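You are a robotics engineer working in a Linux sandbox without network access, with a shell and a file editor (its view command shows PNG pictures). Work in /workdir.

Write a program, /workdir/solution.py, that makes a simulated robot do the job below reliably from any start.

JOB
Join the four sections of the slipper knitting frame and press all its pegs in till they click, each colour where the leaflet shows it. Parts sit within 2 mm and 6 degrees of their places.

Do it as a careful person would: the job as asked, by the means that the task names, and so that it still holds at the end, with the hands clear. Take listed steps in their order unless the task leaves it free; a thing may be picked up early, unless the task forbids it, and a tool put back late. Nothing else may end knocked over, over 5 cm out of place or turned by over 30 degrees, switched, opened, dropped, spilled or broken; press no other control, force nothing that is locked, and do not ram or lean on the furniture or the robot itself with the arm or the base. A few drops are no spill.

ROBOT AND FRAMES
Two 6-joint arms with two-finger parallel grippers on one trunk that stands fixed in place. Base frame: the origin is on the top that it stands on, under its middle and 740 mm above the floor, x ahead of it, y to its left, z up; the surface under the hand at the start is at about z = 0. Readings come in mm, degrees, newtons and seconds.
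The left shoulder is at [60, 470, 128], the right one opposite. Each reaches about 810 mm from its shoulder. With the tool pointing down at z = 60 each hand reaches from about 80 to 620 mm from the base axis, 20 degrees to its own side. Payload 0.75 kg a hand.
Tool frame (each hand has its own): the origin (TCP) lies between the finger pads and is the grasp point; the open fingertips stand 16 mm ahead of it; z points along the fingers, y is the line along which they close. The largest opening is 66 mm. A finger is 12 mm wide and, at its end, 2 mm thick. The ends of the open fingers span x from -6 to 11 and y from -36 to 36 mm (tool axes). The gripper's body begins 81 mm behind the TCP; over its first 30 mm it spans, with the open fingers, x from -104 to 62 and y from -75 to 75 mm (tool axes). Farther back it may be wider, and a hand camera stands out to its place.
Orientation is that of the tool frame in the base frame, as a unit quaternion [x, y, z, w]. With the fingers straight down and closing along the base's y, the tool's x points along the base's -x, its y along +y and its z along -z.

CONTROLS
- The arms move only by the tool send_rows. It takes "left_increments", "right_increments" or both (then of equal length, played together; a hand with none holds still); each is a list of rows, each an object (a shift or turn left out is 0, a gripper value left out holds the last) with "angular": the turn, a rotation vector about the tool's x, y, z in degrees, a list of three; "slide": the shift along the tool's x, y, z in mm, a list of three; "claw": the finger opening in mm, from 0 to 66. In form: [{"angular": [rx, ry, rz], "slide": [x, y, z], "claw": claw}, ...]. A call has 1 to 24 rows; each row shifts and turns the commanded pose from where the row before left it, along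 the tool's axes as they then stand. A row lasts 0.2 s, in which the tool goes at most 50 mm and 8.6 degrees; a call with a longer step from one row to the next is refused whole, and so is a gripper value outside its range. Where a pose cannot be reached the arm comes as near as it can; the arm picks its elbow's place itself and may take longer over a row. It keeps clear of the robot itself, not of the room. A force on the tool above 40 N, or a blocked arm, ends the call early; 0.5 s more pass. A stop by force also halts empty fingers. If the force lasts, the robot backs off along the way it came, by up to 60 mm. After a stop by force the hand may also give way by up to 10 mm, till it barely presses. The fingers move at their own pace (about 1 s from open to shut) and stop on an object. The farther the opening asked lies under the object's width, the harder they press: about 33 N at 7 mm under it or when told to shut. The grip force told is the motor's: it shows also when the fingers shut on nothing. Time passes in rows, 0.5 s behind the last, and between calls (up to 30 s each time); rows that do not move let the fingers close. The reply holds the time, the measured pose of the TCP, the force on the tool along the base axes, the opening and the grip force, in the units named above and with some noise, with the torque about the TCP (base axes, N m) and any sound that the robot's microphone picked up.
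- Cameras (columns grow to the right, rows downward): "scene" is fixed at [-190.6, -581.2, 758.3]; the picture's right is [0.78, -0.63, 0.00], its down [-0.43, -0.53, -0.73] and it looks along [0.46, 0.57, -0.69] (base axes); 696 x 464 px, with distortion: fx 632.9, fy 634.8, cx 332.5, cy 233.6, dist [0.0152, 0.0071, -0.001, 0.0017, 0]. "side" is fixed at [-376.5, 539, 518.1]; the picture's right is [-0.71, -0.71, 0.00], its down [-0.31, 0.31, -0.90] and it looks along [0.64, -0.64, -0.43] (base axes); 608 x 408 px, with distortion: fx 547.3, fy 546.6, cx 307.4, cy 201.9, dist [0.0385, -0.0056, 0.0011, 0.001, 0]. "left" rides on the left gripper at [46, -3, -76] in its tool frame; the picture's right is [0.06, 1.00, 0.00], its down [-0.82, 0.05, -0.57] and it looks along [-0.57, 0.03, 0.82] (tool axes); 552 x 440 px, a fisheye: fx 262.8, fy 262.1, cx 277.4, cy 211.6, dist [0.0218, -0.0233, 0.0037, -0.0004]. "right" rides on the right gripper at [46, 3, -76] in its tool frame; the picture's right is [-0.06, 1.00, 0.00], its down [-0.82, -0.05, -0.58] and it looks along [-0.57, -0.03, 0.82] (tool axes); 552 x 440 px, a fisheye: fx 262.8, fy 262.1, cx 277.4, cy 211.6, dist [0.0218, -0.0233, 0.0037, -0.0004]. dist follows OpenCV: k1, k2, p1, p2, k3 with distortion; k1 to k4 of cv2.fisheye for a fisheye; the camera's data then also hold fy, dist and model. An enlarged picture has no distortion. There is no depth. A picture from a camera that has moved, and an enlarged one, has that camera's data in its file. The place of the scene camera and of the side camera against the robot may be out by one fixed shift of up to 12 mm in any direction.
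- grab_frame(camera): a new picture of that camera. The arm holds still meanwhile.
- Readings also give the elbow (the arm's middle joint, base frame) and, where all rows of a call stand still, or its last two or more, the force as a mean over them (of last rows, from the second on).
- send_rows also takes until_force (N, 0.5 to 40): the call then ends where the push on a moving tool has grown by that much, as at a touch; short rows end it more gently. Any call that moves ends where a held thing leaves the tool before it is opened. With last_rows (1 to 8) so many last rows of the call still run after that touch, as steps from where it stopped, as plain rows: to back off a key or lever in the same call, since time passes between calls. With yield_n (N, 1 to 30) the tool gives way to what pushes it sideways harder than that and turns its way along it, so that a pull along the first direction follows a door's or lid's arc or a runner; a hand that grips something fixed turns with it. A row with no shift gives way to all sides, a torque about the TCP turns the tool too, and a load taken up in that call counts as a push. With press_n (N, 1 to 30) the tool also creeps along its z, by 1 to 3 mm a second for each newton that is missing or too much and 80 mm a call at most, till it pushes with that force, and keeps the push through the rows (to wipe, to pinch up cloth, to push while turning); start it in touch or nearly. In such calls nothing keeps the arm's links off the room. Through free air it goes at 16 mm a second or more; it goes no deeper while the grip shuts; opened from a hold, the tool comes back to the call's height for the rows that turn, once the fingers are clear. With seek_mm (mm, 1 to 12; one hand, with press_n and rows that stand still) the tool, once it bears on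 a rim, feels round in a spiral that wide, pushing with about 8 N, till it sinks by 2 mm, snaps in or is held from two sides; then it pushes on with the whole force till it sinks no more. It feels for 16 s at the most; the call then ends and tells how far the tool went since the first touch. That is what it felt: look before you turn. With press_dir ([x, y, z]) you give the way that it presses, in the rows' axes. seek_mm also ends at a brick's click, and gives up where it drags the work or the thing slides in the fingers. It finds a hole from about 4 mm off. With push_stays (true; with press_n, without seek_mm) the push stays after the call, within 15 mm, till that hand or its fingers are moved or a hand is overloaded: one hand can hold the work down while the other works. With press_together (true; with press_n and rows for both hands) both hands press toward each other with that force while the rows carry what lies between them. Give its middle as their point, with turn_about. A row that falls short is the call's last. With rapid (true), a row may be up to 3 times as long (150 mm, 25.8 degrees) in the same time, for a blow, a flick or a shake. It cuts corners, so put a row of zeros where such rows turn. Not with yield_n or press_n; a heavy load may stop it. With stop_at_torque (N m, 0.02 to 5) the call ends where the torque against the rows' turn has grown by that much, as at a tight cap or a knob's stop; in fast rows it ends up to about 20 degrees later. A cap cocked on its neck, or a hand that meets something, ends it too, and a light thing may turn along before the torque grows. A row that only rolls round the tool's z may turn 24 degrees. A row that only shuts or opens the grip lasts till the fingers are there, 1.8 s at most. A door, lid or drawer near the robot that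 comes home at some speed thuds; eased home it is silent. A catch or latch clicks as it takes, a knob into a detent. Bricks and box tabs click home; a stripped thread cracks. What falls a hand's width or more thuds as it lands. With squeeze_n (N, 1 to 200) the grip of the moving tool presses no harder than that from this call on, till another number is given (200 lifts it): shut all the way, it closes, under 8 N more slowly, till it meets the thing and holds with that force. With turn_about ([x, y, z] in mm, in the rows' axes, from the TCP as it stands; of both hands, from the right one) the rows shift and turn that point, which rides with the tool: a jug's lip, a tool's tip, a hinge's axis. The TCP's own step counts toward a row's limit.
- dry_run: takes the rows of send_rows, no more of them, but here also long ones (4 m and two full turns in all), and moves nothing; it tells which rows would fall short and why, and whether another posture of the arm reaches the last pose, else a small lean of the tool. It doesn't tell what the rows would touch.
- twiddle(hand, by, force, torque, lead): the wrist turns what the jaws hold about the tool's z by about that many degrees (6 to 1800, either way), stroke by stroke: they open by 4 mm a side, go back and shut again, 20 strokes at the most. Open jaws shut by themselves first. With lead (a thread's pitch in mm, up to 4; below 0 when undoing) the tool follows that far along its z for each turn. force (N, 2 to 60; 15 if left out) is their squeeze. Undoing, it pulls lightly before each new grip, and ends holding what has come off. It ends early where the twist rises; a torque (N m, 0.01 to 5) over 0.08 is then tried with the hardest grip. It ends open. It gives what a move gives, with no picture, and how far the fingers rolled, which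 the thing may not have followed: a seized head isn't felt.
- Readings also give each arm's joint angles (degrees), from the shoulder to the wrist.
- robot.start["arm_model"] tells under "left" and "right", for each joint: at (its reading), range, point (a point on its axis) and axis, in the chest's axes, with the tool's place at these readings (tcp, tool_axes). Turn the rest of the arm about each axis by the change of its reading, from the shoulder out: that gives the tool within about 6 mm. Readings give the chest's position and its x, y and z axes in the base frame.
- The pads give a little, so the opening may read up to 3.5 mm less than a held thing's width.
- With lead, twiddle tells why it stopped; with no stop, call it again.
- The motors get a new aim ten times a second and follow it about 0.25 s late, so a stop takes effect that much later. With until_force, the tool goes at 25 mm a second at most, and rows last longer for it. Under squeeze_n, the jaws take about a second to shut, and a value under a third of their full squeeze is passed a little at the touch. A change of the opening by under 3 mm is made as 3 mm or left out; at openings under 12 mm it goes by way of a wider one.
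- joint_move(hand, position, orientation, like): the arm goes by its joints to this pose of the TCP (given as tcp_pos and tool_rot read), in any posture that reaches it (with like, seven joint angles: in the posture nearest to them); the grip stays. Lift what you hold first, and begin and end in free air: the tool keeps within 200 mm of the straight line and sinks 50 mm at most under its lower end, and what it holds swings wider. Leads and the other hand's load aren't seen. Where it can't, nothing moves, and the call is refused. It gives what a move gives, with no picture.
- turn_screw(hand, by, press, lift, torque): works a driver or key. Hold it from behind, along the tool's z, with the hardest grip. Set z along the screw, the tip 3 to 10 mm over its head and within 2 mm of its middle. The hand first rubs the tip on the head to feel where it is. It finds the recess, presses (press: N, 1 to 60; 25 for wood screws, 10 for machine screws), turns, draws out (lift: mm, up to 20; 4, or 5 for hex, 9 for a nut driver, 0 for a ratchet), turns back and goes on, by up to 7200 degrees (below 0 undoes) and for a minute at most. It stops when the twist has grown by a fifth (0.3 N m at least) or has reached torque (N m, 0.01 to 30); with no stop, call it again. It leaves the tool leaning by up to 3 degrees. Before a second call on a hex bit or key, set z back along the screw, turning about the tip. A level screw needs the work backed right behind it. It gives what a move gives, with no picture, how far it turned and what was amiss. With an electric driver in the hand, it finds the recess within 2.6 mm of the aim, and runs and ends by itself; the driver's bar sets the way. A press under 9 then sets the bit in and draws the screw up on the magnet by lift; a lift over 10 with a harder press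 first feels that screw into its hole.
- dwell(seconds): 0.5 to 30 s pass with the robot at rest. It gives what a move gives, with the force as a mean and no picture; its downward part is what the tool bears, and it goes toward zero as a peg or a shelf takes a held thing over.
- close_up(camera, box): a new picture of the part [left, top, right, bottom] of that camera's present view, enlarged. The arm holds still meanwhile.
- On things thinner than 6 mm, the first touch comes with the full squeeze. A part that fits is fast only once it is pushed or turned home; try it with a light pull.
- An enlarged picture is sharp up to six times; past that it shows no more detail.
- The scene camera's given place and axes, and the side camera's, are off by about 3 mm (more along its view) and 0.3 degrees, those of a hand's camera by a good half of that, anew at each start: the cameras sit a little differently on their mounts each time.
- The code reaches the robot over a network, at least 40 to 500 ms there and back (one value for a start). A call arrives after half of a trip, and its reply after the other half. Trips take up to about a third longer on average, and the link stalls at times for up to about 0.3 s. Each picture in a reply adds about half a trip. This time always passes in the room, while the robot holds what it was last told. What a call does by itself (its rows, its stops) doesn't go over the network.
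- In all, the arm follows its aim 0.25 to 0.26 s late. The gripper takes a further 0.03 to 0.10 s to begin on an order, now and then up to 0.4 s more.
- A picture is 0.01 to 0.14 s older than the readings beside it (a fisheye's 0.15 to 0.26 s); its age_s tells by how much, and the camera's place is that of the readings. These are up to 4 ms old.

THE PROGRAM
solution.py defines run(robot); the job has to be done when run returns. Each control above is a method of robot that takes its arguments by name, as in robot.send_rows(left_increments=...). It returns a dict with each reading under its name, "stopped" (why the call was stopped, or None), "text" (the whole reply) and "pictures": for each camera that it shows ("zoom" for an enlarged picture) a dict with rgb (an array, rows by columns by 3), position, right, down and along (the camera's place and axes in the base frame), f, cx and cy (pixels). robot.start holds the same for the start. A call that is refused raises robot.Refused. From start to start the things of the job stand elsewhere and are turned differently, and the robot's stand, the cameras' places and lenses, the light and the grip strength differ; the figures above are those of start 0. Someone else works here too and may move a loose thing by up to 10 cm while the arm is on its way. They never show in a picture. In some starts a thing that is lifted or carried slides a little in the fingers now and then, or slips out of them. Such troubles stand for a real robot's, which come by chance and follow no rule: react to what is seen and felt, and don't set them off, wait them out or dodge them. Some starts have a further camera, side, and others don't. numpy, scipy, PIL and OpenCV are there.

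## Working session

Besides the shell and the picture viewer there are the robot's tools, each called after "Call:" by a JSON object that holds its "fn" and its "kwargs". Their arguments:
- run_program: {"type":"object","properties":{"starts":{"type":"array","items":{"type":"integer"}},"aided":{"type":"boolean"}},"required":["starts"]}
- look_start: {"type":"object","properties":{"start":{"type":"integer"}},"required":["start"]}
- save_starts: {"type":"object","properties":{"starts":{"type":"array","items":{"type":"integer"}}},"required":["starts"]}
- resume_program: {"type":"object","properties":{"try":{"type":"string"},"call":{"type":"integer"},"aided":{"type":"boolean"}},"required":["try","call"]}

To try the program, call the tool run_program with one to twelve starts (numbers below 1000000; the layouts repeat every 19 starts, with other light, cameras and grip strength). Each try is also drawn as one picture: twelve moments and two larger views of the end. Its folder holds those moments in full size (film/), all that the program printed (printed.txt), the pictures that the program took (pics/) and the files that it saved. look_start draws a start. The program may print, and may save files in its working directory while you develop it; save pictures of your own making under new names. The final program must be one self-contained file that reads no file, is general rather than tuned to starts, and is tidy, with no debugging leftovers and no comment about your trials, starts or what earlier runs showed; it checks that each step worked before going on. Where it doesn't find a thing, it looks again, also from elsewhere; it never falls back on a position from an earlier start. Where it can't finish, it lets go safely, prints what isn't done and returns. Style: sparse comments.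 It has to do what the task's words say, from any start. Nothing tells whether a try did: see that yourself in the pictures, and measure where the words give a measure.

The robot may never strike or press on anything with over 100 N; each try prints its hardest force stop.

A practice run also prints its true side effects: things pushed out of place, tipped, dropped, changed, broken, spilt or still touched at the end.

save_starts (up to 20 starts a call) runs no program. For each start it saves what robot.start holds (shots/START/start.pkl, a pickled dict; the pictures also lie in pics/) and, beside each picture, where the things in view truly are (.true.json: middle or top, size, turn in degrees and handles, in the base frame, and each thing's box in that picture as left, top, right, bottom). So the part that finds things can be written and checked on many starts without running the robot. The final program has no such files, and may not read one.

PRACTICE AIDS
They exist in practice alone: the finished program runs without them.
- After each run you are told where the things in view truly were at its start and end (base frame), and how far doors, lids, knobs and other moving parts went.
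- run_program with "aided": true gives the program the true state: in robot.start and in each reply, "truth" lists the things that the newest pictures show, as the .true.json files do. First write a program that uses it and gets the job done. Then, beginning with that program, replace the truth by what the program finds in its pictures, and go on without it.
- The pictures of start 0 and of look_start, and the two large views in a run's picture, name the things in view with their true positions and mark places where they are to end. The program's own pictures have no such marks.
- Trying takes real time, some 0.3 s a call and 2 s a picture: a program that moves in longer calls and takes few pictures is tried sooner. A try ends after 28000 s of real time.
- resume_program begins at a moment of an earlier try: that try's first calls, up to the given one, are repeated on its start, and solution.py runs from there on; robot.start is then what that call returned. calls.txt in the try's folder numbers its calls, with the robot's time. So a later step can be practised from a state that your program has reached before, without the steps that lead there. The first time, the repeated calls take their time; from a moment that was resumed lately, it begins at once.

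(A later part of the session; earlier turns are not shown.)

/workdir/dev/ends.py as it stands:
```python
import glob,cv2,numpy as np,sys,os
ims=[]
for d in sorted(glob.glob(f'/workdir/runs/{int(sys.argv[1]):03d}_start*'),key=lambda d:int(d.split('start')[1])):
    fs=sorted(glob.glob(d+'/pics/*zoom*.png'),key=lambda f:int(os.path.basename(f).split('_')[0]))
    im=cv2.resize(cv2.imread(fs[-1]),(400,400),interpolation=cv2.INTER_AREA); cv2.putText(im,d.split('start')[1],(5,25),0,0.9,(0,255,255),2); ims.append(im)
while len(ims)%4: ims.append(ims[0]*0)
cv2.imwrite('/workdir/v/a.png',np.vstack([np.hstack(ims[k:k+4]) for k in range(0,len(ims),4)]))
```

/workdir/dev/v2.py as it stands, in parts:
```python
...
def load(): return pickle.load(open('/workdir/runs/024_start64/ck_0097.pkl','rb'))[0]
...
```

View /workdir/runs/029_start89/film.png

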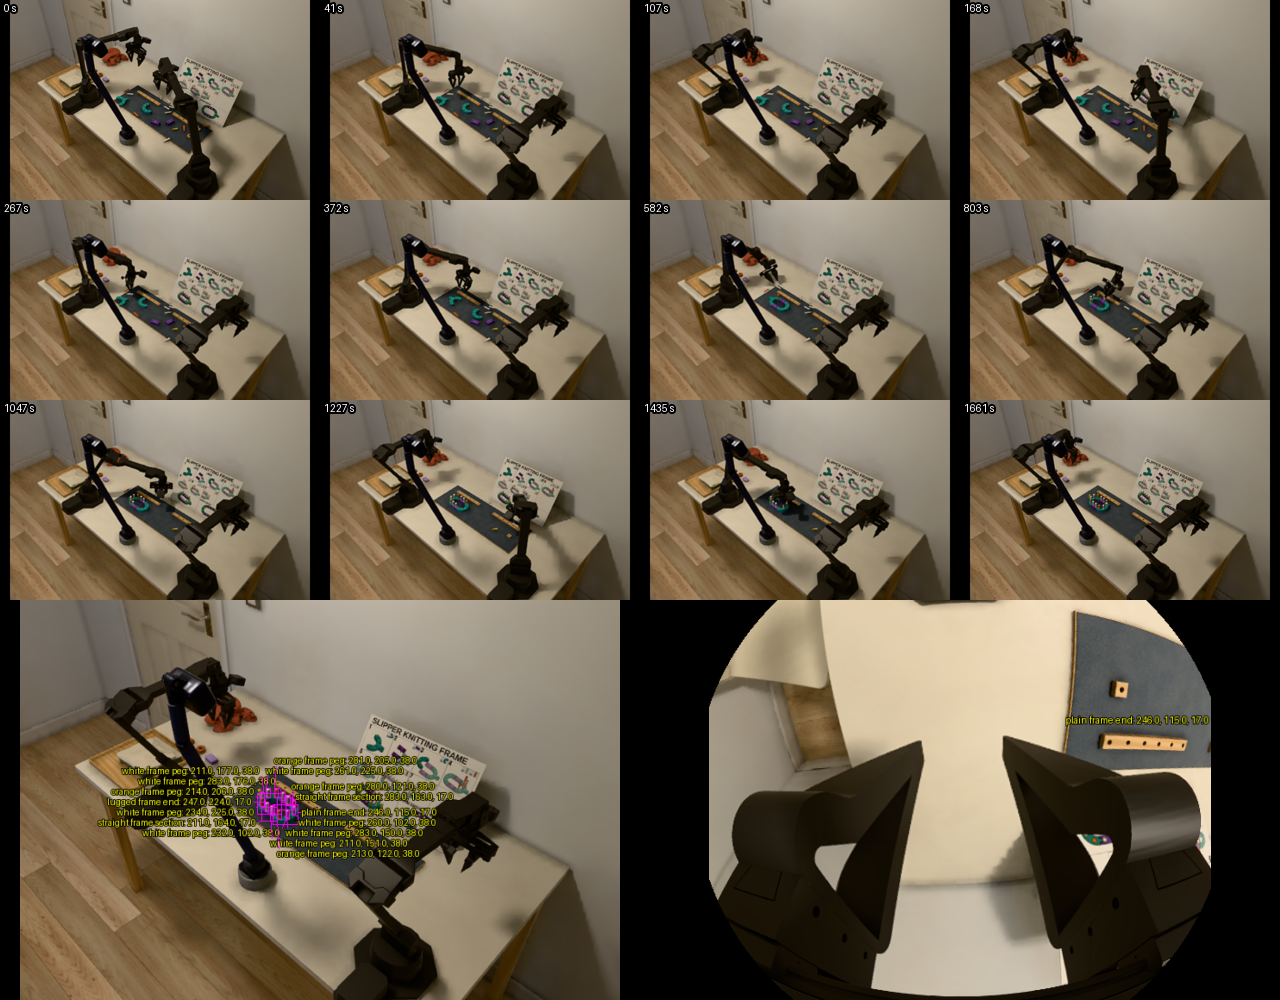

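Call:
{"fn": "run_program", "kwargs": {"starts": [79,86,87,88,91,92,93]}}

```text
start 79: the program ran to its end; ended at 1756 s after 947 calls; force stops 0; side effects: none; picture: runs/031_start79/film.png
truly, at the start (base frame, mm): lugged frame end middle [204.0, 100.0, 16.0], turned -118.0 degrees; plain frame end middle [250.0, 257.0, 17.0], turned -1.0 degrees; straight frame section middle [238.0, -46.0, 17.0], turned -17.0 degrees; straight frame section middle [285.0, -181.0, 17.0], turned 90.0 degrees; orange frame peg middle [341.0, 96.0, 14.0], turned -106.0 degrees; white frame peg middle [195.0, -78.0, 6.0], turned -15.0 degrees; white frame peg middle [297.0, 289.0, 14.0], turned 109.0 degrees; orange frame peg middle [532.0, -174.0, 6.0], turned -71.0 degrees; white frame peg middle [435.0, 11.0, 14.0], turned 4.0 degrees; white frame peg middle [305.0, 65.0, 14.0], turned -121.0 degrees; orange frame peg middle [416.0, 56.0, 14.0], turned -102.0 degrees; white frame peg middle [410.0, 355.0, 14.0], turned 146.0 degrees; white frame peg middle [293.0, -258.0, 14.0], turned -102.0 degrees; orange frame peg middle [350.0, -158.0, 14.0], turned 90.0 degrees; white frame peg middle [461.0, 222.0, 9.0], turned -30.0 degrees; white frame peg middle [472.0, -260.0, 6.0], turned 103.0 degrees
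truly, at the end (base frame, mm): lugged frame end middle [285.0, 269.0, 17.0], turned 92.0 degrees; plain frame end middle [288.0, 160.0, 17.0], turned -88.0 degrees; straight frame section middle [250.0, 207.0, 17.0], turned 92.0 degrees; straight frame section middle [322.0, 209.0, 17.0], turned 92.0 degrees; orange frame peg middle [318.0, 252.0, 38.0], turned 16.0 degrees; white frame peg middle [250.0, 220.0, 38.0], turned 34.0 degrees; white frame peg middle [298.0, 271.0, 38.0], turned 87.0 degrees; orange frame peg middle [254.0, 165.0, 38.0], turned -180.0 degrees; white frame peg middle [302.0, 147.0, 38.0], turned -126.0 degrees; white frame peg middle [271.0, 270.0, 38.0], turned 86.0 degrees; orange frame peg middle [321.0, 167.0, 38.0], turned -91.0 degrees; white frame peg middle [323.0, 196.0, 38.0], turned 10.0 degrees; white frame peg middle [251.0, 194.0, 38.0], turned -149.0 degrees; orange frame peg middle [252.0, 250.0, 38.0], turned -174.0 degrees; white frame peg middle [322.0, 222.0, 38.0], turned -22.0 degrees; white frame peg middle [274.0, 146.0, 38.0], turned -77.0 degrees
The frame is joined and all its pegs are home.

start 86: the program ran to its end; ended at 1712 s after 913 calls; force stops 0; side effects: none; picture: runs/031_start86/film.png
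truly, at the start (base frame, mm): lugged frame end middle [370.0, 48.0, 17.0], turned -98.0 degrees; plain frame end middle [302.0, 314.0, 17.0], turned 91.0 degrees; straight frame section middle [201.0, 83.0, 15.0], turned -47.0 degrees; straight frame section middle [232.0, -12.0, 17.0], turned 58.0 degrees; orange frame peg middle [419.0, 235.0, 14.0], turned -180.0 degrees; white frame peg middle [233.0, 132.0, 14.0], turned -149.0 degrees; white frame peg middle [286.0, 124.0, 14.0], turned 62.0 degrees; orange frame peg middle [377.0, -354.0, 6.0], turned -35.0 degrees; white frame peg middle [352.0, 217.0, 14.0], turned 4.0 degrees; white frame peg middle [309.0, 364.0, 14.0], turned 79.0 degrees; orange frame peg middle [307.0, 156.0, 14.0], turned 12.0 degrees; white frame peg middle [231.0, 297.0, 14.0], turned 145.0 degrees; white frame peg middle [246.0, -180.0, 14.0], turned 80.0 degrees; orange frame peg middle [348.0, -208.0, 14.0], turned 134.0 degrees; white frame peg middle [260.0, -232.0, 14.0], turned -177.0 degrees; white frame peg middle [458.0, -200.0, 6.0], turned -179.0 degrees
truly, at the end (base frame, mm): lugged frame end middle [277.0, 292.0, 17.0], turned 92.0 degrees; plain frame end middle [281.0, 183.0, 17.0], turned -88.0 degrees; straight frame section middle [243.0, 230.0, 17.0], turned 92.0 degrees; straight frame section middle [315.0, 233.0, 17.0], turned -88.0 degrees; orange frame peg middle [314.0, 190.0, 38.0], turned -123.0 degrees; white frame peg middle [244.0, 217.0, 38.0], turned -65.0 degrees; white frame peg middle [291.0, 294.0, 38.0], turned 88.0 degrees; orange frame peg middle [247.0, 188.0, 38.0], turned -79.0 degrees; white frame peg middle [315.0, 246.0, 38.0], turned 27.0 degrees; white frame peg middle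 [263.0, 293.0, 38.0], turned 115.0 degrees; orange frame peg middle [311.0, 275.0, 38.0], turned 40.0 degrees; white frame peg middle [316.0, 220.0, 38.0], turned -9.0 degrees; white frame peg middle [243.0, 243.0, 38.0], turned -165.0 degrees; orange frame peg middle [245.0, 273.0, 38.0], turned -121.0 degrees; white frame peg middle [295.0, 170.0, 38.0], turned -117.0 degrees; white frame peg middle [267.0, 169.0, 38.0], turned -83.0 degrees
Setback: the orange part was not where it had been
The frame is joined and all its pegs are home.

start 87: the program ran to its end; ended at 1876 s after 973 calls; force stops 0; side effects: none; picture: runs/031_start87/film.png
truly, at the start (base frame, mm): lugged frame end middle [255.0, -77.0, 17.0], turned -171.0 degrees; plain frame end middle [168.0, 43.0, 17.0], turned 0.0 degrees; straight frame section middle [281.0, 89.0, 17.0], turned 28.0 degrees; straight frame section middle [211.0, -344.0, 15.0], turned 90.0 degrees; orange frame peg middle [296.0, 250.0, 14.0], turned -96.0 degrees; white frame peg middle [409.0, 26.0, 6.0], turned -8.0 degrees; white frame peg middle [250.0, 169.0, 14.0], turned -165.0 degrees; orange frame peg middle [411.0, -327.0, 9.0], turned 5.0 degrees; white frame peg middle [260.0, 21.0, 14.0], turned 153.0 degrees; white frame peg middle [325.0, 334.0, 6.0], turned 93.0 degrees; orange frame peg middle [140.0, -80.0, 6.0], turned 179.0 degrees; white frame peg middle [308.0, 45.0, 14.0], turned 128.0 degrees; white frame peg middle [214.0, -231.0, 14.0], turned 136.0 degrees; orange frame peg middle [345.0, -323.0, 14.0], turned 138.0 degrees; white frame peg middle [203.0, -277.0, 14.0], turned -81.0 degrees; white frame peg middle [286.0, -353.0, 6.0], turned -109.0 degrees
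truly, at the end (base frame, mm): lugged frame end middle [236.0, 266.0, 17.0], turned 89.0 degrees; plain frame end middle [235.0, 157.0, 17.0], turned -91.0 degrees; straight frame section middle [199.0, 206.0, 17.0], turned -91.0 degrees; straight frame section middle [271.0, 205.0, 17.0], turned -91.0 degrees; orange frame peg middle [269.0, 248.0, 38.0], turned 25.0 degrees; white frame peg middle [221.0, 144.0, 38.0], turned -100.0 degrees; white frame peg middle [272.0, 218.0, 38.0], turned -9.0 degrees; orange frame peg middle [201.0, 164.0, 38.0], turned -173.0 degrees; white frame peg middle [222.0, 268.0, 38.0], turned -82.0 degrees; white frame peg middle [249.0, 144.0, 38.0], turned -125.0 degrees; orange frame peg middle [268.0, 163.0, 38.0], turned 141.0 degrees; white frame peg middle [250.0, 267.0, 38.0], turned 52.0 degrees; white frame peg middle [199.0, 193.0, 38.0], turned -130.0 degrees; orange frame peg middle [203.0, 248.0, 38.0], turned -170.0 degrees; white frame peg middle [200.0, 219.0, 38.0], turned -166.0 degrees; white frame peg middle [271.0, 192.0, 38.0], turned 122.0 degrees
Setback: the white part was not where it had been
The frame is joined and all its pegs are home.

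start 88: the program ran to its end; ended at 1999 s after 1048 calls; force stops 0; side effects: none; picture: runs/031_start88/film.png
truly, at the start (base frame, mm): lugged frame end middle [159.0, 208.0, 17.0], turned -30.0 degrees; plain frame end middle [388.0, 246.0, 17.0], turned -172.0 degrees; straight frame section middle [156.0, -138.0, 16.0], turned -116.0 degrees; straight frame section middle [293.0, -160.0, 17.0], turned -108.0 degrees; orange frame peg middle [385.0, 51.0, 14.0], turned 74.0 degrees; white frame peg middle [376.0, -95.0, 14.0], turned 102.0 degrees; white frame peg middle [225.0, -129.0, 14.0], turned 97.0 degrees; orange frame peg middle [402.0, -348.0, 6.0], turned 137.0 degrees; white frame peg middle [404.0, -98.0, 11.0], turned 42.0 degrees; white frame peg middle [410.0, 97.0, 9.0], turned 33.0 degrees; orange frame peg middle [212.0, -180.0, 14.0], turned -166.0 degrees; white frame peg middle [148.0, 68.0, 6.0], turned -164.0 degrees; white frame peg middle [423.0, 173.0, 6.0], turned -15.0 degrees; orange frame peg middle [445.0, -241.0, 6.0], turned -97.0 degrees; white frame peg middle [253.0, -211.0, 14.0], turned 117.0 degrees; white frame peg middle [446.0, -190.0, 6.0], turned 171.0 degrees
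truly, at the end (base frame, mm): lugged frame end middle [234.0, 243.0, 17.0], turned 92.0 degrees; plain frame end middle [238.0, 134.0, 17.0], turned -88.0 degrees; straight frame section middle [201.0, 181.0, 17.0], turned 92.0 degrees; straight frame section middle [273.0, 184.0, 17.0], turned 92.0 degrees; orange frame peg middle [268.0, 226.0, 38.0], turned 54.0 degrees; white frame peg middle [221.0, 244.0, 38.0], turned -170.0 degrees; white frame peg middle [273.0, 171.0, 38.0], turned 22.0 degrees; orange frame peg middle [271.0, 142.0, 38.0], turned 109.0 degrees; white frame peg middle [253.0, 121.0, 38.0], turned -74.0 degrees; white frame peg middle [248.0, 245.0, 38.0], turned 149.0 degrees; orange frame peg middle [202.0, 224.0, 38.0], turned -178.0 degrees; white frame peg middle [200.0, 194.0, 38.0], turned 40.0 degrees; white frame peg middle [225.0, 120.0, 38.0], turned 108.0 degrees; orange frame peg middle [205.0, 139.0, 38.0], turned 171.0 degrees; white frame peg middle [272.0, 197.0, 38.0], turned 17.0 degrees; white frame peg middle [201.0, 169.0, 38.0], turned -103.0 degrees
Setback: the lugged part was not where it had been
Setback: the plain part would not go in
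The frame is joined and all its pegs are home.

start 91: the program ran to its end; ended at 1769 s after 915 calls; force stops 0; side effects: none; picture: runs/031_start91/film.png
truly, at the start (base frame, mm): lugged frame end middle [287.0, 109.0, 17.0], turned -13.0 degrees; plain frame end middle [306.0, -44.0, 17.0], turned -173.0 degrees; straight frame section middle [245.0, -2.0, 17.0], turned -81.0 degrees; straight frame section middle [309.0, -177.0, 17.0], turned -168.0 degrees; orange frame peg middle [428.0, 385.0, 11.0], turned 70.0 degrees; white frame peg middle [328.0, 331.0, 14.0], turned -94.0 degrees; white frame peg middle [412.0, 60.0, 14.0], turned 100.0 degrees; orange frame peg middle [449.0, -209.0, 14.0], turned -172.0 degrees; white frame peg middle [211.0, 139.0, 13.0], turned 92.0 degrees; white frame peg middle [254.0, 210.0, 14.0], turned 104.0 degrees; orange frame peg middle [357.0, 59.0, 14.0], turned 143.0 degrees; white frame peg middle [342.0, 249.0, 14.0], turned 134.0 degrees; white frame peg middle [458.0, 262.0, 9.0], turned -149.0 degrees; orange frame peg middle [467.0, -169.0, 9.0], turned -24.0 degrees; white frame peg middle [275.0, -217.0, 14.0], turned -152.0 degrees; white frame peg middle [415.0, -258.0, 14.0], turned -164.0 degrees
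truly, at the end (base frame, mm): lugged frame end middle [274.0, 257.0, 17.0], turned 91.0 degrees; plain frame end middle [276.0, 148.0, 17.0], turned -89.0 degrees; straight frame section middle [239.0, 196.0, 17.0], turned -89.0 degrees; straight frame section middle [311.0, 197.0, 17.0], turned -90.0 degrees; orange frame peg middle [309.0, 154.0, 38.0], turned -93.0 degrees; white frame peg middle [239.0, 209.0, 38.0], turned -179.0 degrees; white frame peg middle [311.0, 210.0, 38.0], turned 57.0 degrees; orange frame peg middle [241.0, 238.0, 38.0], turned 154.0 degrees; white frame peg middle [261.0, 258.0, 38.0], turned 75.0 degrees; white frame peg middle [311.0, 184.0, 38.0], turned 13.0 degrees; orange frame peg middle [308.0, 239.0, 38.0], turned 29.0 degrees; white frame peg middle [288.0, 259.0, 38.0], turned 87.0 degrees; white frame peg middle [239.0, 183.0, 38.0], turned 46.0 degrees; orange frame peg middle [242.0, 153.0, 38.0], turned 179.0 degrees; white frame peg middle [290.0, 135.0, 38.0], turned -103.0 degrees; white frame peg middle [262.0, 134.0, 38.0], turned -100.0 degrees
Setback: the peg does not stand in its hole
The frame is joined and all its pegs are home.

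start 92: the program ran to its end; ended at 1596 s after 912 calls; force stops 0; side effects: none; picture: runs/031_start92/film.png
truly, at the start (base frame, mm): lugged frame end middle [148.0, -267.0, 15.0], turned 138.0 degrees; plain frame end middle [184.0, 221.0, 17.0], turned -125.0 degrees; straight frame section middle [186.0, 55.0, 17.0], turned 18.0 degrees; straight frame section middle [258.0, -318.0, 17.0], turned 93.0 degrees; orange frame peg middle [294.0, 233.0, 14.0], turned -164.0 degrees; white frame peg middle [390.0, -32.0, 14.0], turned 111.0 degrees; white frame peg middle [380.0, -123.0, 14.0], turned 96.0 degrees; orange frame peg middle [293.0, -172.0, 14.0], turned 109.0 degrees; white frame peg middle [344.0, 343.0, 6.0], turned -71.0 degrees; white frame peg middle [336.0, -31.0, 14.0], turned 150.0 degrees; orange frame peg middle [389.0, 110.0, 14.0], turned -99.0 degrees; white frame peg middle [167.0, 115.0, 13.0], turned 79.0 degrees; white frame peg middle [301.0, 159.0, 14.0], turned -130.0 degrees; orange frame peg middle [392.0, -397.0, 6.0], turned 174.0 degrees; white frame peg middle [244.0, -233.0, 14.0], turned 164.0 degrees; white frame peg middle [435.0, -193.0, 6.0], turned -66.0 degrees
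truly, at the end (base frame, mm): lugged frame end middle [249.0, 275.0, 17.0], turned 86.0 degrees; plain frame end middle [242.0, 166.0, 17.0], turned -93.0 degrees; straight frame section middle [209.0, 217.0, 17.0], turned -94.0 degrees; straight frame section middle [281.0, 213.0, 17.0], turned -94.0 degrees; orange frame peg middle [281.0, 255.0, 38.0], turned 22.0 degrees; white frame peg middle [281.0, 226.0, 38.0], turned -2.0 degrees; white frame peg middle [208.0, 204.0, 38.0], turned -103.0 degrees; orange frame peg middle [275.0, 171.0, 38.0], turned -120.0 degrees; white frame peg middle [255.0, 152.0, 38.0], turned 86.0 degrees; white frame peg middle [280.0, 200.0, 38.0], turned -17.0 degrees; orange frame peg middle [214.0, 260.0, 38.0], turned 161.0 degrees; white frame peg middle [263.0, 276.0, 38.0], turned 78.0 degrees; white frame peg middle [235.0, 278.0, 38.0], turned 97.0 degrees; orange frame peg middle [209.0, 175.0, 39.0], turned 171.0 degrees; white frame peg middle [210.0, 230.0, 38.0], turned 173.0 degrees; white frame peg middle [227.0, 154.0, 38.0], turned -112.0 degrees
The frame is joined and all its pegs are home.

start 93: the program ran to its end; ended at 1720 s after 954 calls; force stops 0; side effects: none; picture: runs/031_start93/film.png
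truly, at the start (base frame, mm): lugged frame end middle [151.0, -47.0, 16.0], turned 119.0 degrees; plain frame end middle [158.0, 209.0, 17.0], turned 147.0 degrees; straight frame section middle [279.0, -52.0, 17.0], turned -15.0 degrees; straight frame section middle [289.0, -109.0, 17.0], turned 177.0 degrees; orange frame peg middle [197.0, 99.0, 14.0], turned -93.0 degrees; white frame peg middle [365.0, 139.0, 14.0], turned 14.0 degrees; white frame peg middle [352.0, 32.0, 14.0], turned -89.0 degrees; orange frame peg middle [317.0, -262.0, 14.0], turned -150.0 degrees; white frame peg middle [260.0, 183.0, 14.0], turned -111.0 degrees; white frame peg middle [339.0, 328.0, 14.0], turned 177.0 degrees; orange frame peg middle [389.0, -44.0, 13.0], turned 116.0 degrees; white frame peg middle [236.0, 244.0, 14.0], turned 129.0 degrees; white frame peg middle [263.0, 85.0, 14.0], turned 108.0 degrees; orange frame peg middle [400.0, -321.0, 6.0], turned -49.0 degrees; white frame peg middle [406.0, 173.0, 11.0], turned -27.0 degrees; white frame peg middle [315.0, -320.0, 6.0], turned -94.0 degrees
truly, at the end (base frame, mm): lugged frame end middle [232.0, 264.0, 17.0], turned 91.0 degrees; plain frame end middle [234.0, 155.0, 17.0], turned -89.0 degrees; straight frame section middle [197.0, 203.0, 17.0], turned 91.0 degrees; straight frame section middle [269.0, 204.0, 17.0], turned -89.0 degrees; orange frame peg middle [265.0, 246.0, 38.0], turned 37.0 degrees; white frame peg middle [248.0, 142.0, 38.0], turned -100.0 degrees; white frame peg middle [197.0, 190.0, 38.0], turned -123.0 degrees; orange frame peg middle [201.0, 160.0, 38.0], turned 176.0 degrees; white frame peg middle [269.0, 191.0, 38.0], turned 16.0 degrees; white frame peg middle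 [269.0, 217.0, 38.0], turned 3.0 degrees; orange frame peg middle [199.0, 245.0, 38.0], turned 159.0 degrees; white frame peg middle [218.0, 265.0, 38.0], turned -172.0 degrees; white frame peg middle [246.0, 265.0, 38.0], turned 86.0 degrees; orange frame peg middle [267.0, 161.0, 38.0], turned -171.0 degrees; white frame peg middle [197.0, 216.0, 38.0], turned -139.0 degrees; white frame peg middle [220.0, 141.0, 38.0], turned -45.0 degrees
Setback: something is in the way
Setback: the white part sits badly in the fingers
Setback: something is in the way
Setback: something is in the way
The frame is joined and all its pegs are home.
```

```bash
cd /workdir; ls runs/029_start89/pics | head -20; ls runs/029_start89/film | head -20; grep -n -i "leaflet" solution.py; sed -n 1606,1620p solution.py; ls runs | head -30
```

```text
000_left.json
000_left.png
000_right.json
000_right.png
000_scene.json
000_scene.png
000_side.json
000_side.png
004_left.json
004_left.png
007_left.json
007_left.png
010_left.json
010_left.png
012_left.json
012_left.png
016_left.json
016_left.png
019_left.json
019_left.png
00_0s.png
01_41s.png
02_107s.png
03_168s.png
04_267s.png
05_372s.png
06_582s.png
07_803s.png
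08_1047s.png
09_1227s.png
10_1435s.png
11_1661s.png
4:leaflet, z up), in millimetres. Poses are 4 x 4 matrices.
263:LEAFLET = 165.0
865:    """A height map of the table with the racks and some parts, plus posts and the leaflet."""
868:    def __init__(self, parts=(), posts=(), leaflet=1e4, blocks=()):
869:        self.posts, self.leaflet, self.widened = posts, leaflet, {}
895:                          np.maximum(self.leaflet + 0.47 * z - points[..., 0], z - 270))
1164:    on_paper = part.kind == 'white' and part.middle[0] > LEAFLET
1230:        reach = max([LEAFLET] + [part.solid()[:, 0].max() + 8 for part in without])
1608:# The leaflet's order: each section's seat against the lugged end, then (section, hole) and colour.
# ---------------------------------------------------------------- the frame

# The leaflet's order: each section's seat against the lugged end, then (section, hole) and colour.
SEATS = [('lugged', np.eye(4)), ('straight', planar(-28.45, RING, 0, 0)),
         ('straight', planar(-28.45, -RING, 0, 0)), ('plain', planar(-56.9, 0, 0, 180))]
END_COLOURS = ['orange', 'white', 'white', 'orange']
PEG_STEPS = [{(0, n): colour for n, colour in enumerate(END_COLOURS)},
             {(k, n): 'white' for k in (1, 2) for n in (0, 1)},
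             {(3, n): colour for n, colour in enumerate(END_COLOURS)},
             {(0, 4): 'yellow'}]
PEGS = {hole: colour for step in PEG_STEPS for hole, colour in step.items()}
STANDS_PROUD, SEEMS_HOME = 8.0, 4.5
FRAME_MIDDLE, FRAME_HALF = np.array([-16.5, 0, THICK]), np.array([87.5, 47])


002_start16
003_start16
004_start16
005_start16
006_start16
007_start16
008_start16
010_start0
010_start8
011_start0
012_start0
012_start8
013_start0
014_start0
015_start0
016_start0
016_start8
017_start0
017_start1
017_start2
017_start8
018_start10
018_start11
018_start12
018_start13
018_start14
018_start15
018_start3
018_start4
018_start5
```

```bash
cd /workdir && python dev/ends.py 31 && cp v/a.png v/ends31.png && cat > dev/leaf.py <<'EOF'
import cv2,glob,json,numpy as np,os,sys
ims=[]
for d in ['031_start79','031_start87','031_start91','031_start93','030_start80','029_start76']:
    best=None
    for f in sorted(glob.glob(f'/workdir/runs/{d}/pics/*_left.png')+glob.glob(f'/workdir/runs/{d}/pics/*_right.png'))[:30]:
        im=cv2.imread(f); j=json.load(open(f[:-4]+'.json'))
        P=np.array([560,-40,110.]); v=P-np.array(j['position']); dist=np.linalg.norm(v)
        c=np.array([v@np.array(j[k]) for k in('right','down','along')])
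        th=np.arccos(c[2]/dist)
        if th<0.75 and (best is None or dist<best[0]): best=(dist,f,th)
    print(d,best)
    if best: ims.append(cv2.imread(best[1]))
while len(ims)%3: ims.append(ims[0]*0)
cv2.imwrite('/workdir/v/b.png',np.vstack([np.hstack(ims[k:k+3]) for k in range(0,len(ims),3)]))
EOF
python dev/leaf.py; ls runs/00[0-8]*/pics | head -60; ls /workdir /workdir/dev
```

```text
031_start79 (np.float64(349.7473659657782), '/workdir/runs/031_start79/pics/065_right.png', np.float64(0.42175565670821624))
031_start87 (np.float64(355.8949564127033), '/workdir/runs/031_start87/pics/064_right.png', np.float64(0.49796801669160046))
031_start91 (np.float64(211.29112617429064), '/workdir/runs/031_start91/pics/092_right.png', np.float64(0.7373659328811396))
031_start93 (np.float64(366.72301536718413), '/workdir/runs/031_start93/pics/064_right.png', np.float64(0.5262072159928213))
030_start80 (np.float64(343.63380217900567), '/workdir/runs/030_start80/pics/000_left.png', np.float64(0.5302168867943879))
029_start76 (np.float64(375.5109851921778), '/workdir/runs/029_start76/pics/000_left.png', np.float64(0.6297868231429031))
runs/002_start16/pics:
000_left.json
000_left.png
000_right.json
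000_right.png
000_scene.json
000_scene.png
000_side.json
000_side.png
001_zoom.json
001_zoom.png
002_zoom.json
002_zoom.png
003_zoom.json
003_zoom.png
004_zoom.json
004_zoom.png
005_zoom.json
005_zoom.png
006_zoom.json
006_zoom.png
007_zoom.json
007_zoom.png
008_zoom.json
008_zoom.png
009_zoom.json
009_zoom.png
010_left.json
010_left.png

runs/003_start16/pics:
000_left.json
000_left.png
000_right.json
000_right.png
000_scene.json
000_scene.png
000_side.json
000_side.png
060_right.json
060_right.png
061_zoom.json
061_zoom.png
064_right.json
064_right.png
065_zoom.json
065_zoom.png
067_right.json
067_right.png
068_zoom.json
068_zoom.png
069_scene.json
069_scene.png
070_side.json
070_side.png

runs/004_start16/pics:
000_left.json
000_left.png
000_right.json
/workdir:
build.sh
ck
dev
pics
runs
shots
solution.py
src
start0
v

/workdir/dev:
__pycache__
a1.py
a2.py
ba.py
ba4.pkl
bad.pkl
bb4.pkl
c1.py
c2.py
dv.py
ends.py
ex.py
final.py
g1.py
g2.py
g3.pkl
g3.py
held.pkl
held_res.pkl
held_res2.pkl
hooks.py
k1.pkl
k1.py
k2.py
leaf.py
lg.sh
lib0.py
lint.py
m1.py
mont.py
rp.py
s1.py
s2.py
sec.pkl
seq.py
sheet.py
sol.py
strip.py
sub.py
t1.py
t10.py
t11.py
t12.py
t13.py
t14.py
t15.py
t16.py
t17.py
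t18.py
t19.py
t2.py
t20.py
t21.py
t22.py
t23.py
t24.py
t25.py
t26.py
t27.py
t28.py
t29.py
t3.py
t30.py
t31.py
t32.py
t33.py
t34.py
t4.py
t40.py
t41.py
t42.py
t43.py
t44.py
t45.py
t46.py
t5.py
t6.py
t7.py
t8.py
t9.py
v1.py
v10.py
v2.py
v3.py
v4.py
v5.py
v6.py
v7.py
v8.py
v9.py
vis0.py
vw.py
```

View /workdir/v/ends31.png

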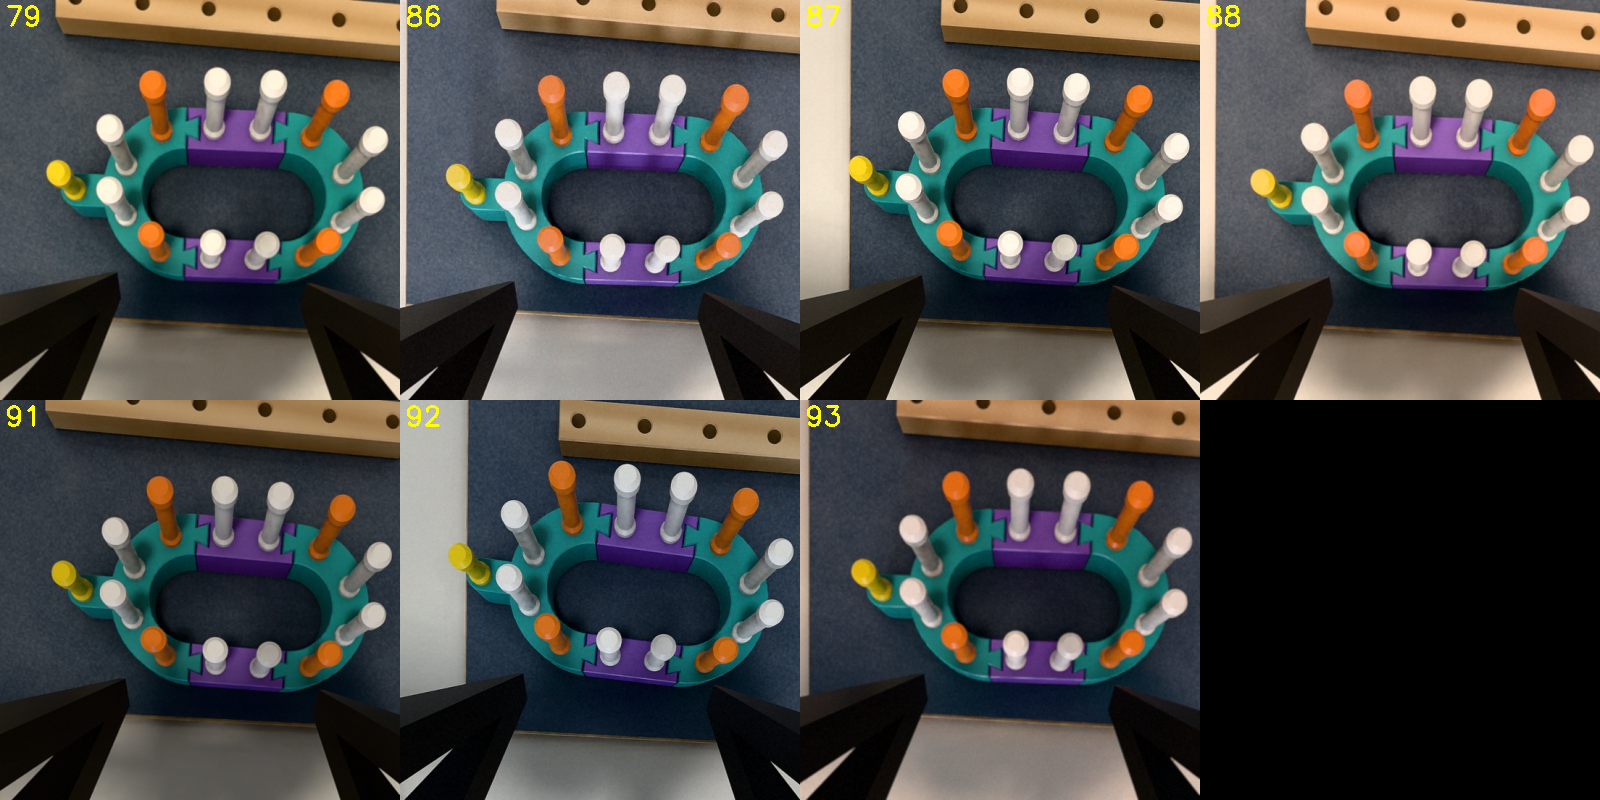

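View /workdir/v/b.png

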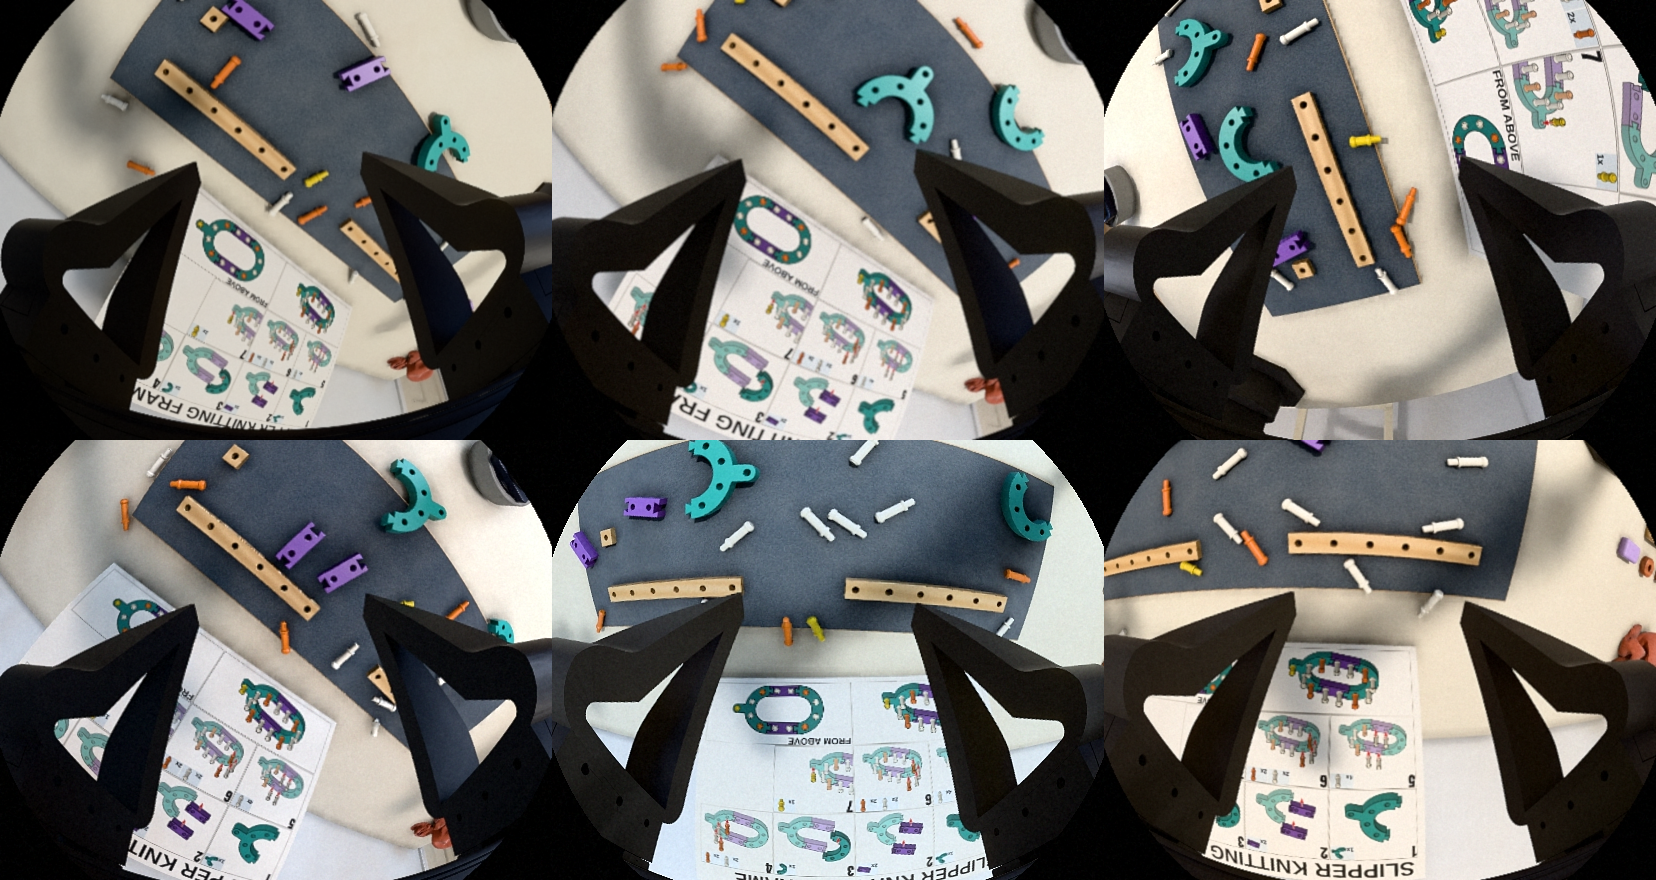

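```bash
cd /workdir && cat dev/sheet.py; grep -n "something is in the way" -B14 -A3 solution.py; for s in 031_start91 031_start93 029_start89; do echo $s; ls runs/$s/pics/*.png | xargs -n1 basename | grep -v zoom | tr '\n' ' '; echo; ls runs/$s/pics/*zoom.png | wc -l; done
```

```text
import glob,cv2,os,numpy as np,sys
run,st,lo,hi=map(int,sys.argv[1:5]); s=int(sys.argv[5]) if len(sys.argv)>5 else 110; cols=1760//s
num=lambda f:int(os.path.basename(f).split('_')[0])
fs=[f for f in sorted(glob.glob(f'/workdir/runs/{run:03d}_start{st}/pics/*zoom*.png'),key=num) if lo<=num(f)<=hi]
ims=[]
for f in fs:
    im=cv2.resize(cv2.imread(f),(s,s),interpolation=cv2.INTER_AREA); cv2.putText(im,str(num(f)),(2,12),0,0.4,(0,255,255),1); ims.append(im)
print(len(ims))
while len(ims)%cols: ims.append(ims[0]*0)
cv2.imwrite('/workdir/v/a.png',np.vstack([np.hstack(ims[k:k+cols]) for k in range(0,len(ims),cols)]))
1531-            return fit.share - min(0.08, 0.5 * np.linalg.norm(fit.pose[:3, 2] - guess[:3, 2]))
1532-
1533-        found = max((fit_held(picture, part.kind, guess, play) for play in (0.8, 3)), key=worth)
1534-        for guesses in ([shift(x, y) @ guess for x, y in arc(3, 0, 300, 6)], slid):
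1535-            if found.share < min(0.78, part.share - 0.05):
1536-                found = max([found] + [fit_held(picture, part.kind, M, 3) for M in guesses], key=worth)
1537-        if found.share < (0.47 if part.is_peg else 0.55):
1538-            raise Setback(f'the {part.kind} part sits badly in the fingers')
1539-        part.pose, part.held, part.share = found.pose, inv(picture.tool) @ found.pose, found.share
1540-
1541-    def lower(self, arm, M, step):
1542-        arm.move(M, step)
1543-        if arm.pose()[2, 3] > M[2, 3] + 4.5 and arm.reading('contact_force')[2] > 9:
1544-            self.bumped = M[:3, 3]
1545:            raise Setback('something is in the way')
1546-
1547-    def take(self, grasp):
1548-        arm, part = grasp.arm, grasp.part
031_start91
000_left.png 000_right.png 000_scene.png 000_side.png 004_left.png 006_left.png 009_left.png 011_left.png 016_left.png 019_left.png 025_left.png 029_left.png 032_left.png 035_left.png 039_left.png 042_left.png 046_left.png 049_left.png 053_left.png 056_left.png 060_left.png 065_right.png 068_right.png 072_right.png 074_right.png 078_right.png 081_right.png 086_right.png 090_right.png 092_right.png 095_right.png 099_right.png 102_right.png 105_right.png 108_right.png 112_right.png 115_right.png 118_right.png 
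196
031_start93
000_left.png 000_right.png 000_scene.png 000_side.png 004_left.png 006_left.png 009_left.png 011_left.png 015_left.png 018_left.png 024_left.png 028_left.png 031_left.png 034_left.png 037_left.png 041_left.png 044_left.png 048_left.png 052_left.png 055_left.png 058_left.png 064_right.png 067_right.png 069_right.png 072_right.png 076_right.png 078_right.png 083_right.png 087_right.png 089_right.png 093_right.png 096_right.png 099_right.png 102_right.png 106_right.png 109_right.png 112_right.png 115_right.png 
198
029_start89
000_left.png 000_right.png 000_scene.png 000_side.png 004_left.png 007_left.png 010_left.png 012_left.png 016_left.png 019_left.png 025_left.png 029_left.png 032_left.png 035_left.png 038_left.png 042_left.png 045_left.png 048_left.png 052_left.png 055_left.png 058_left.png 063_right.png 066_right.png 068_right.png 071_right.png 075_right.png 078_right.png 083_right.png 087_right.png 089_right.png 093_right.png 096_right.png 099_right.png 102_right.png 106_right.png 109_right.png 112_right.png 115_right.png 
230
```

```bash
cd /workdir && python dev/sheet.py 31 91 0 2000 100 && cp v/a.png v/b.png; python dev/sheet.py 31 93 0 2000 100
```

```text
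196
198
```

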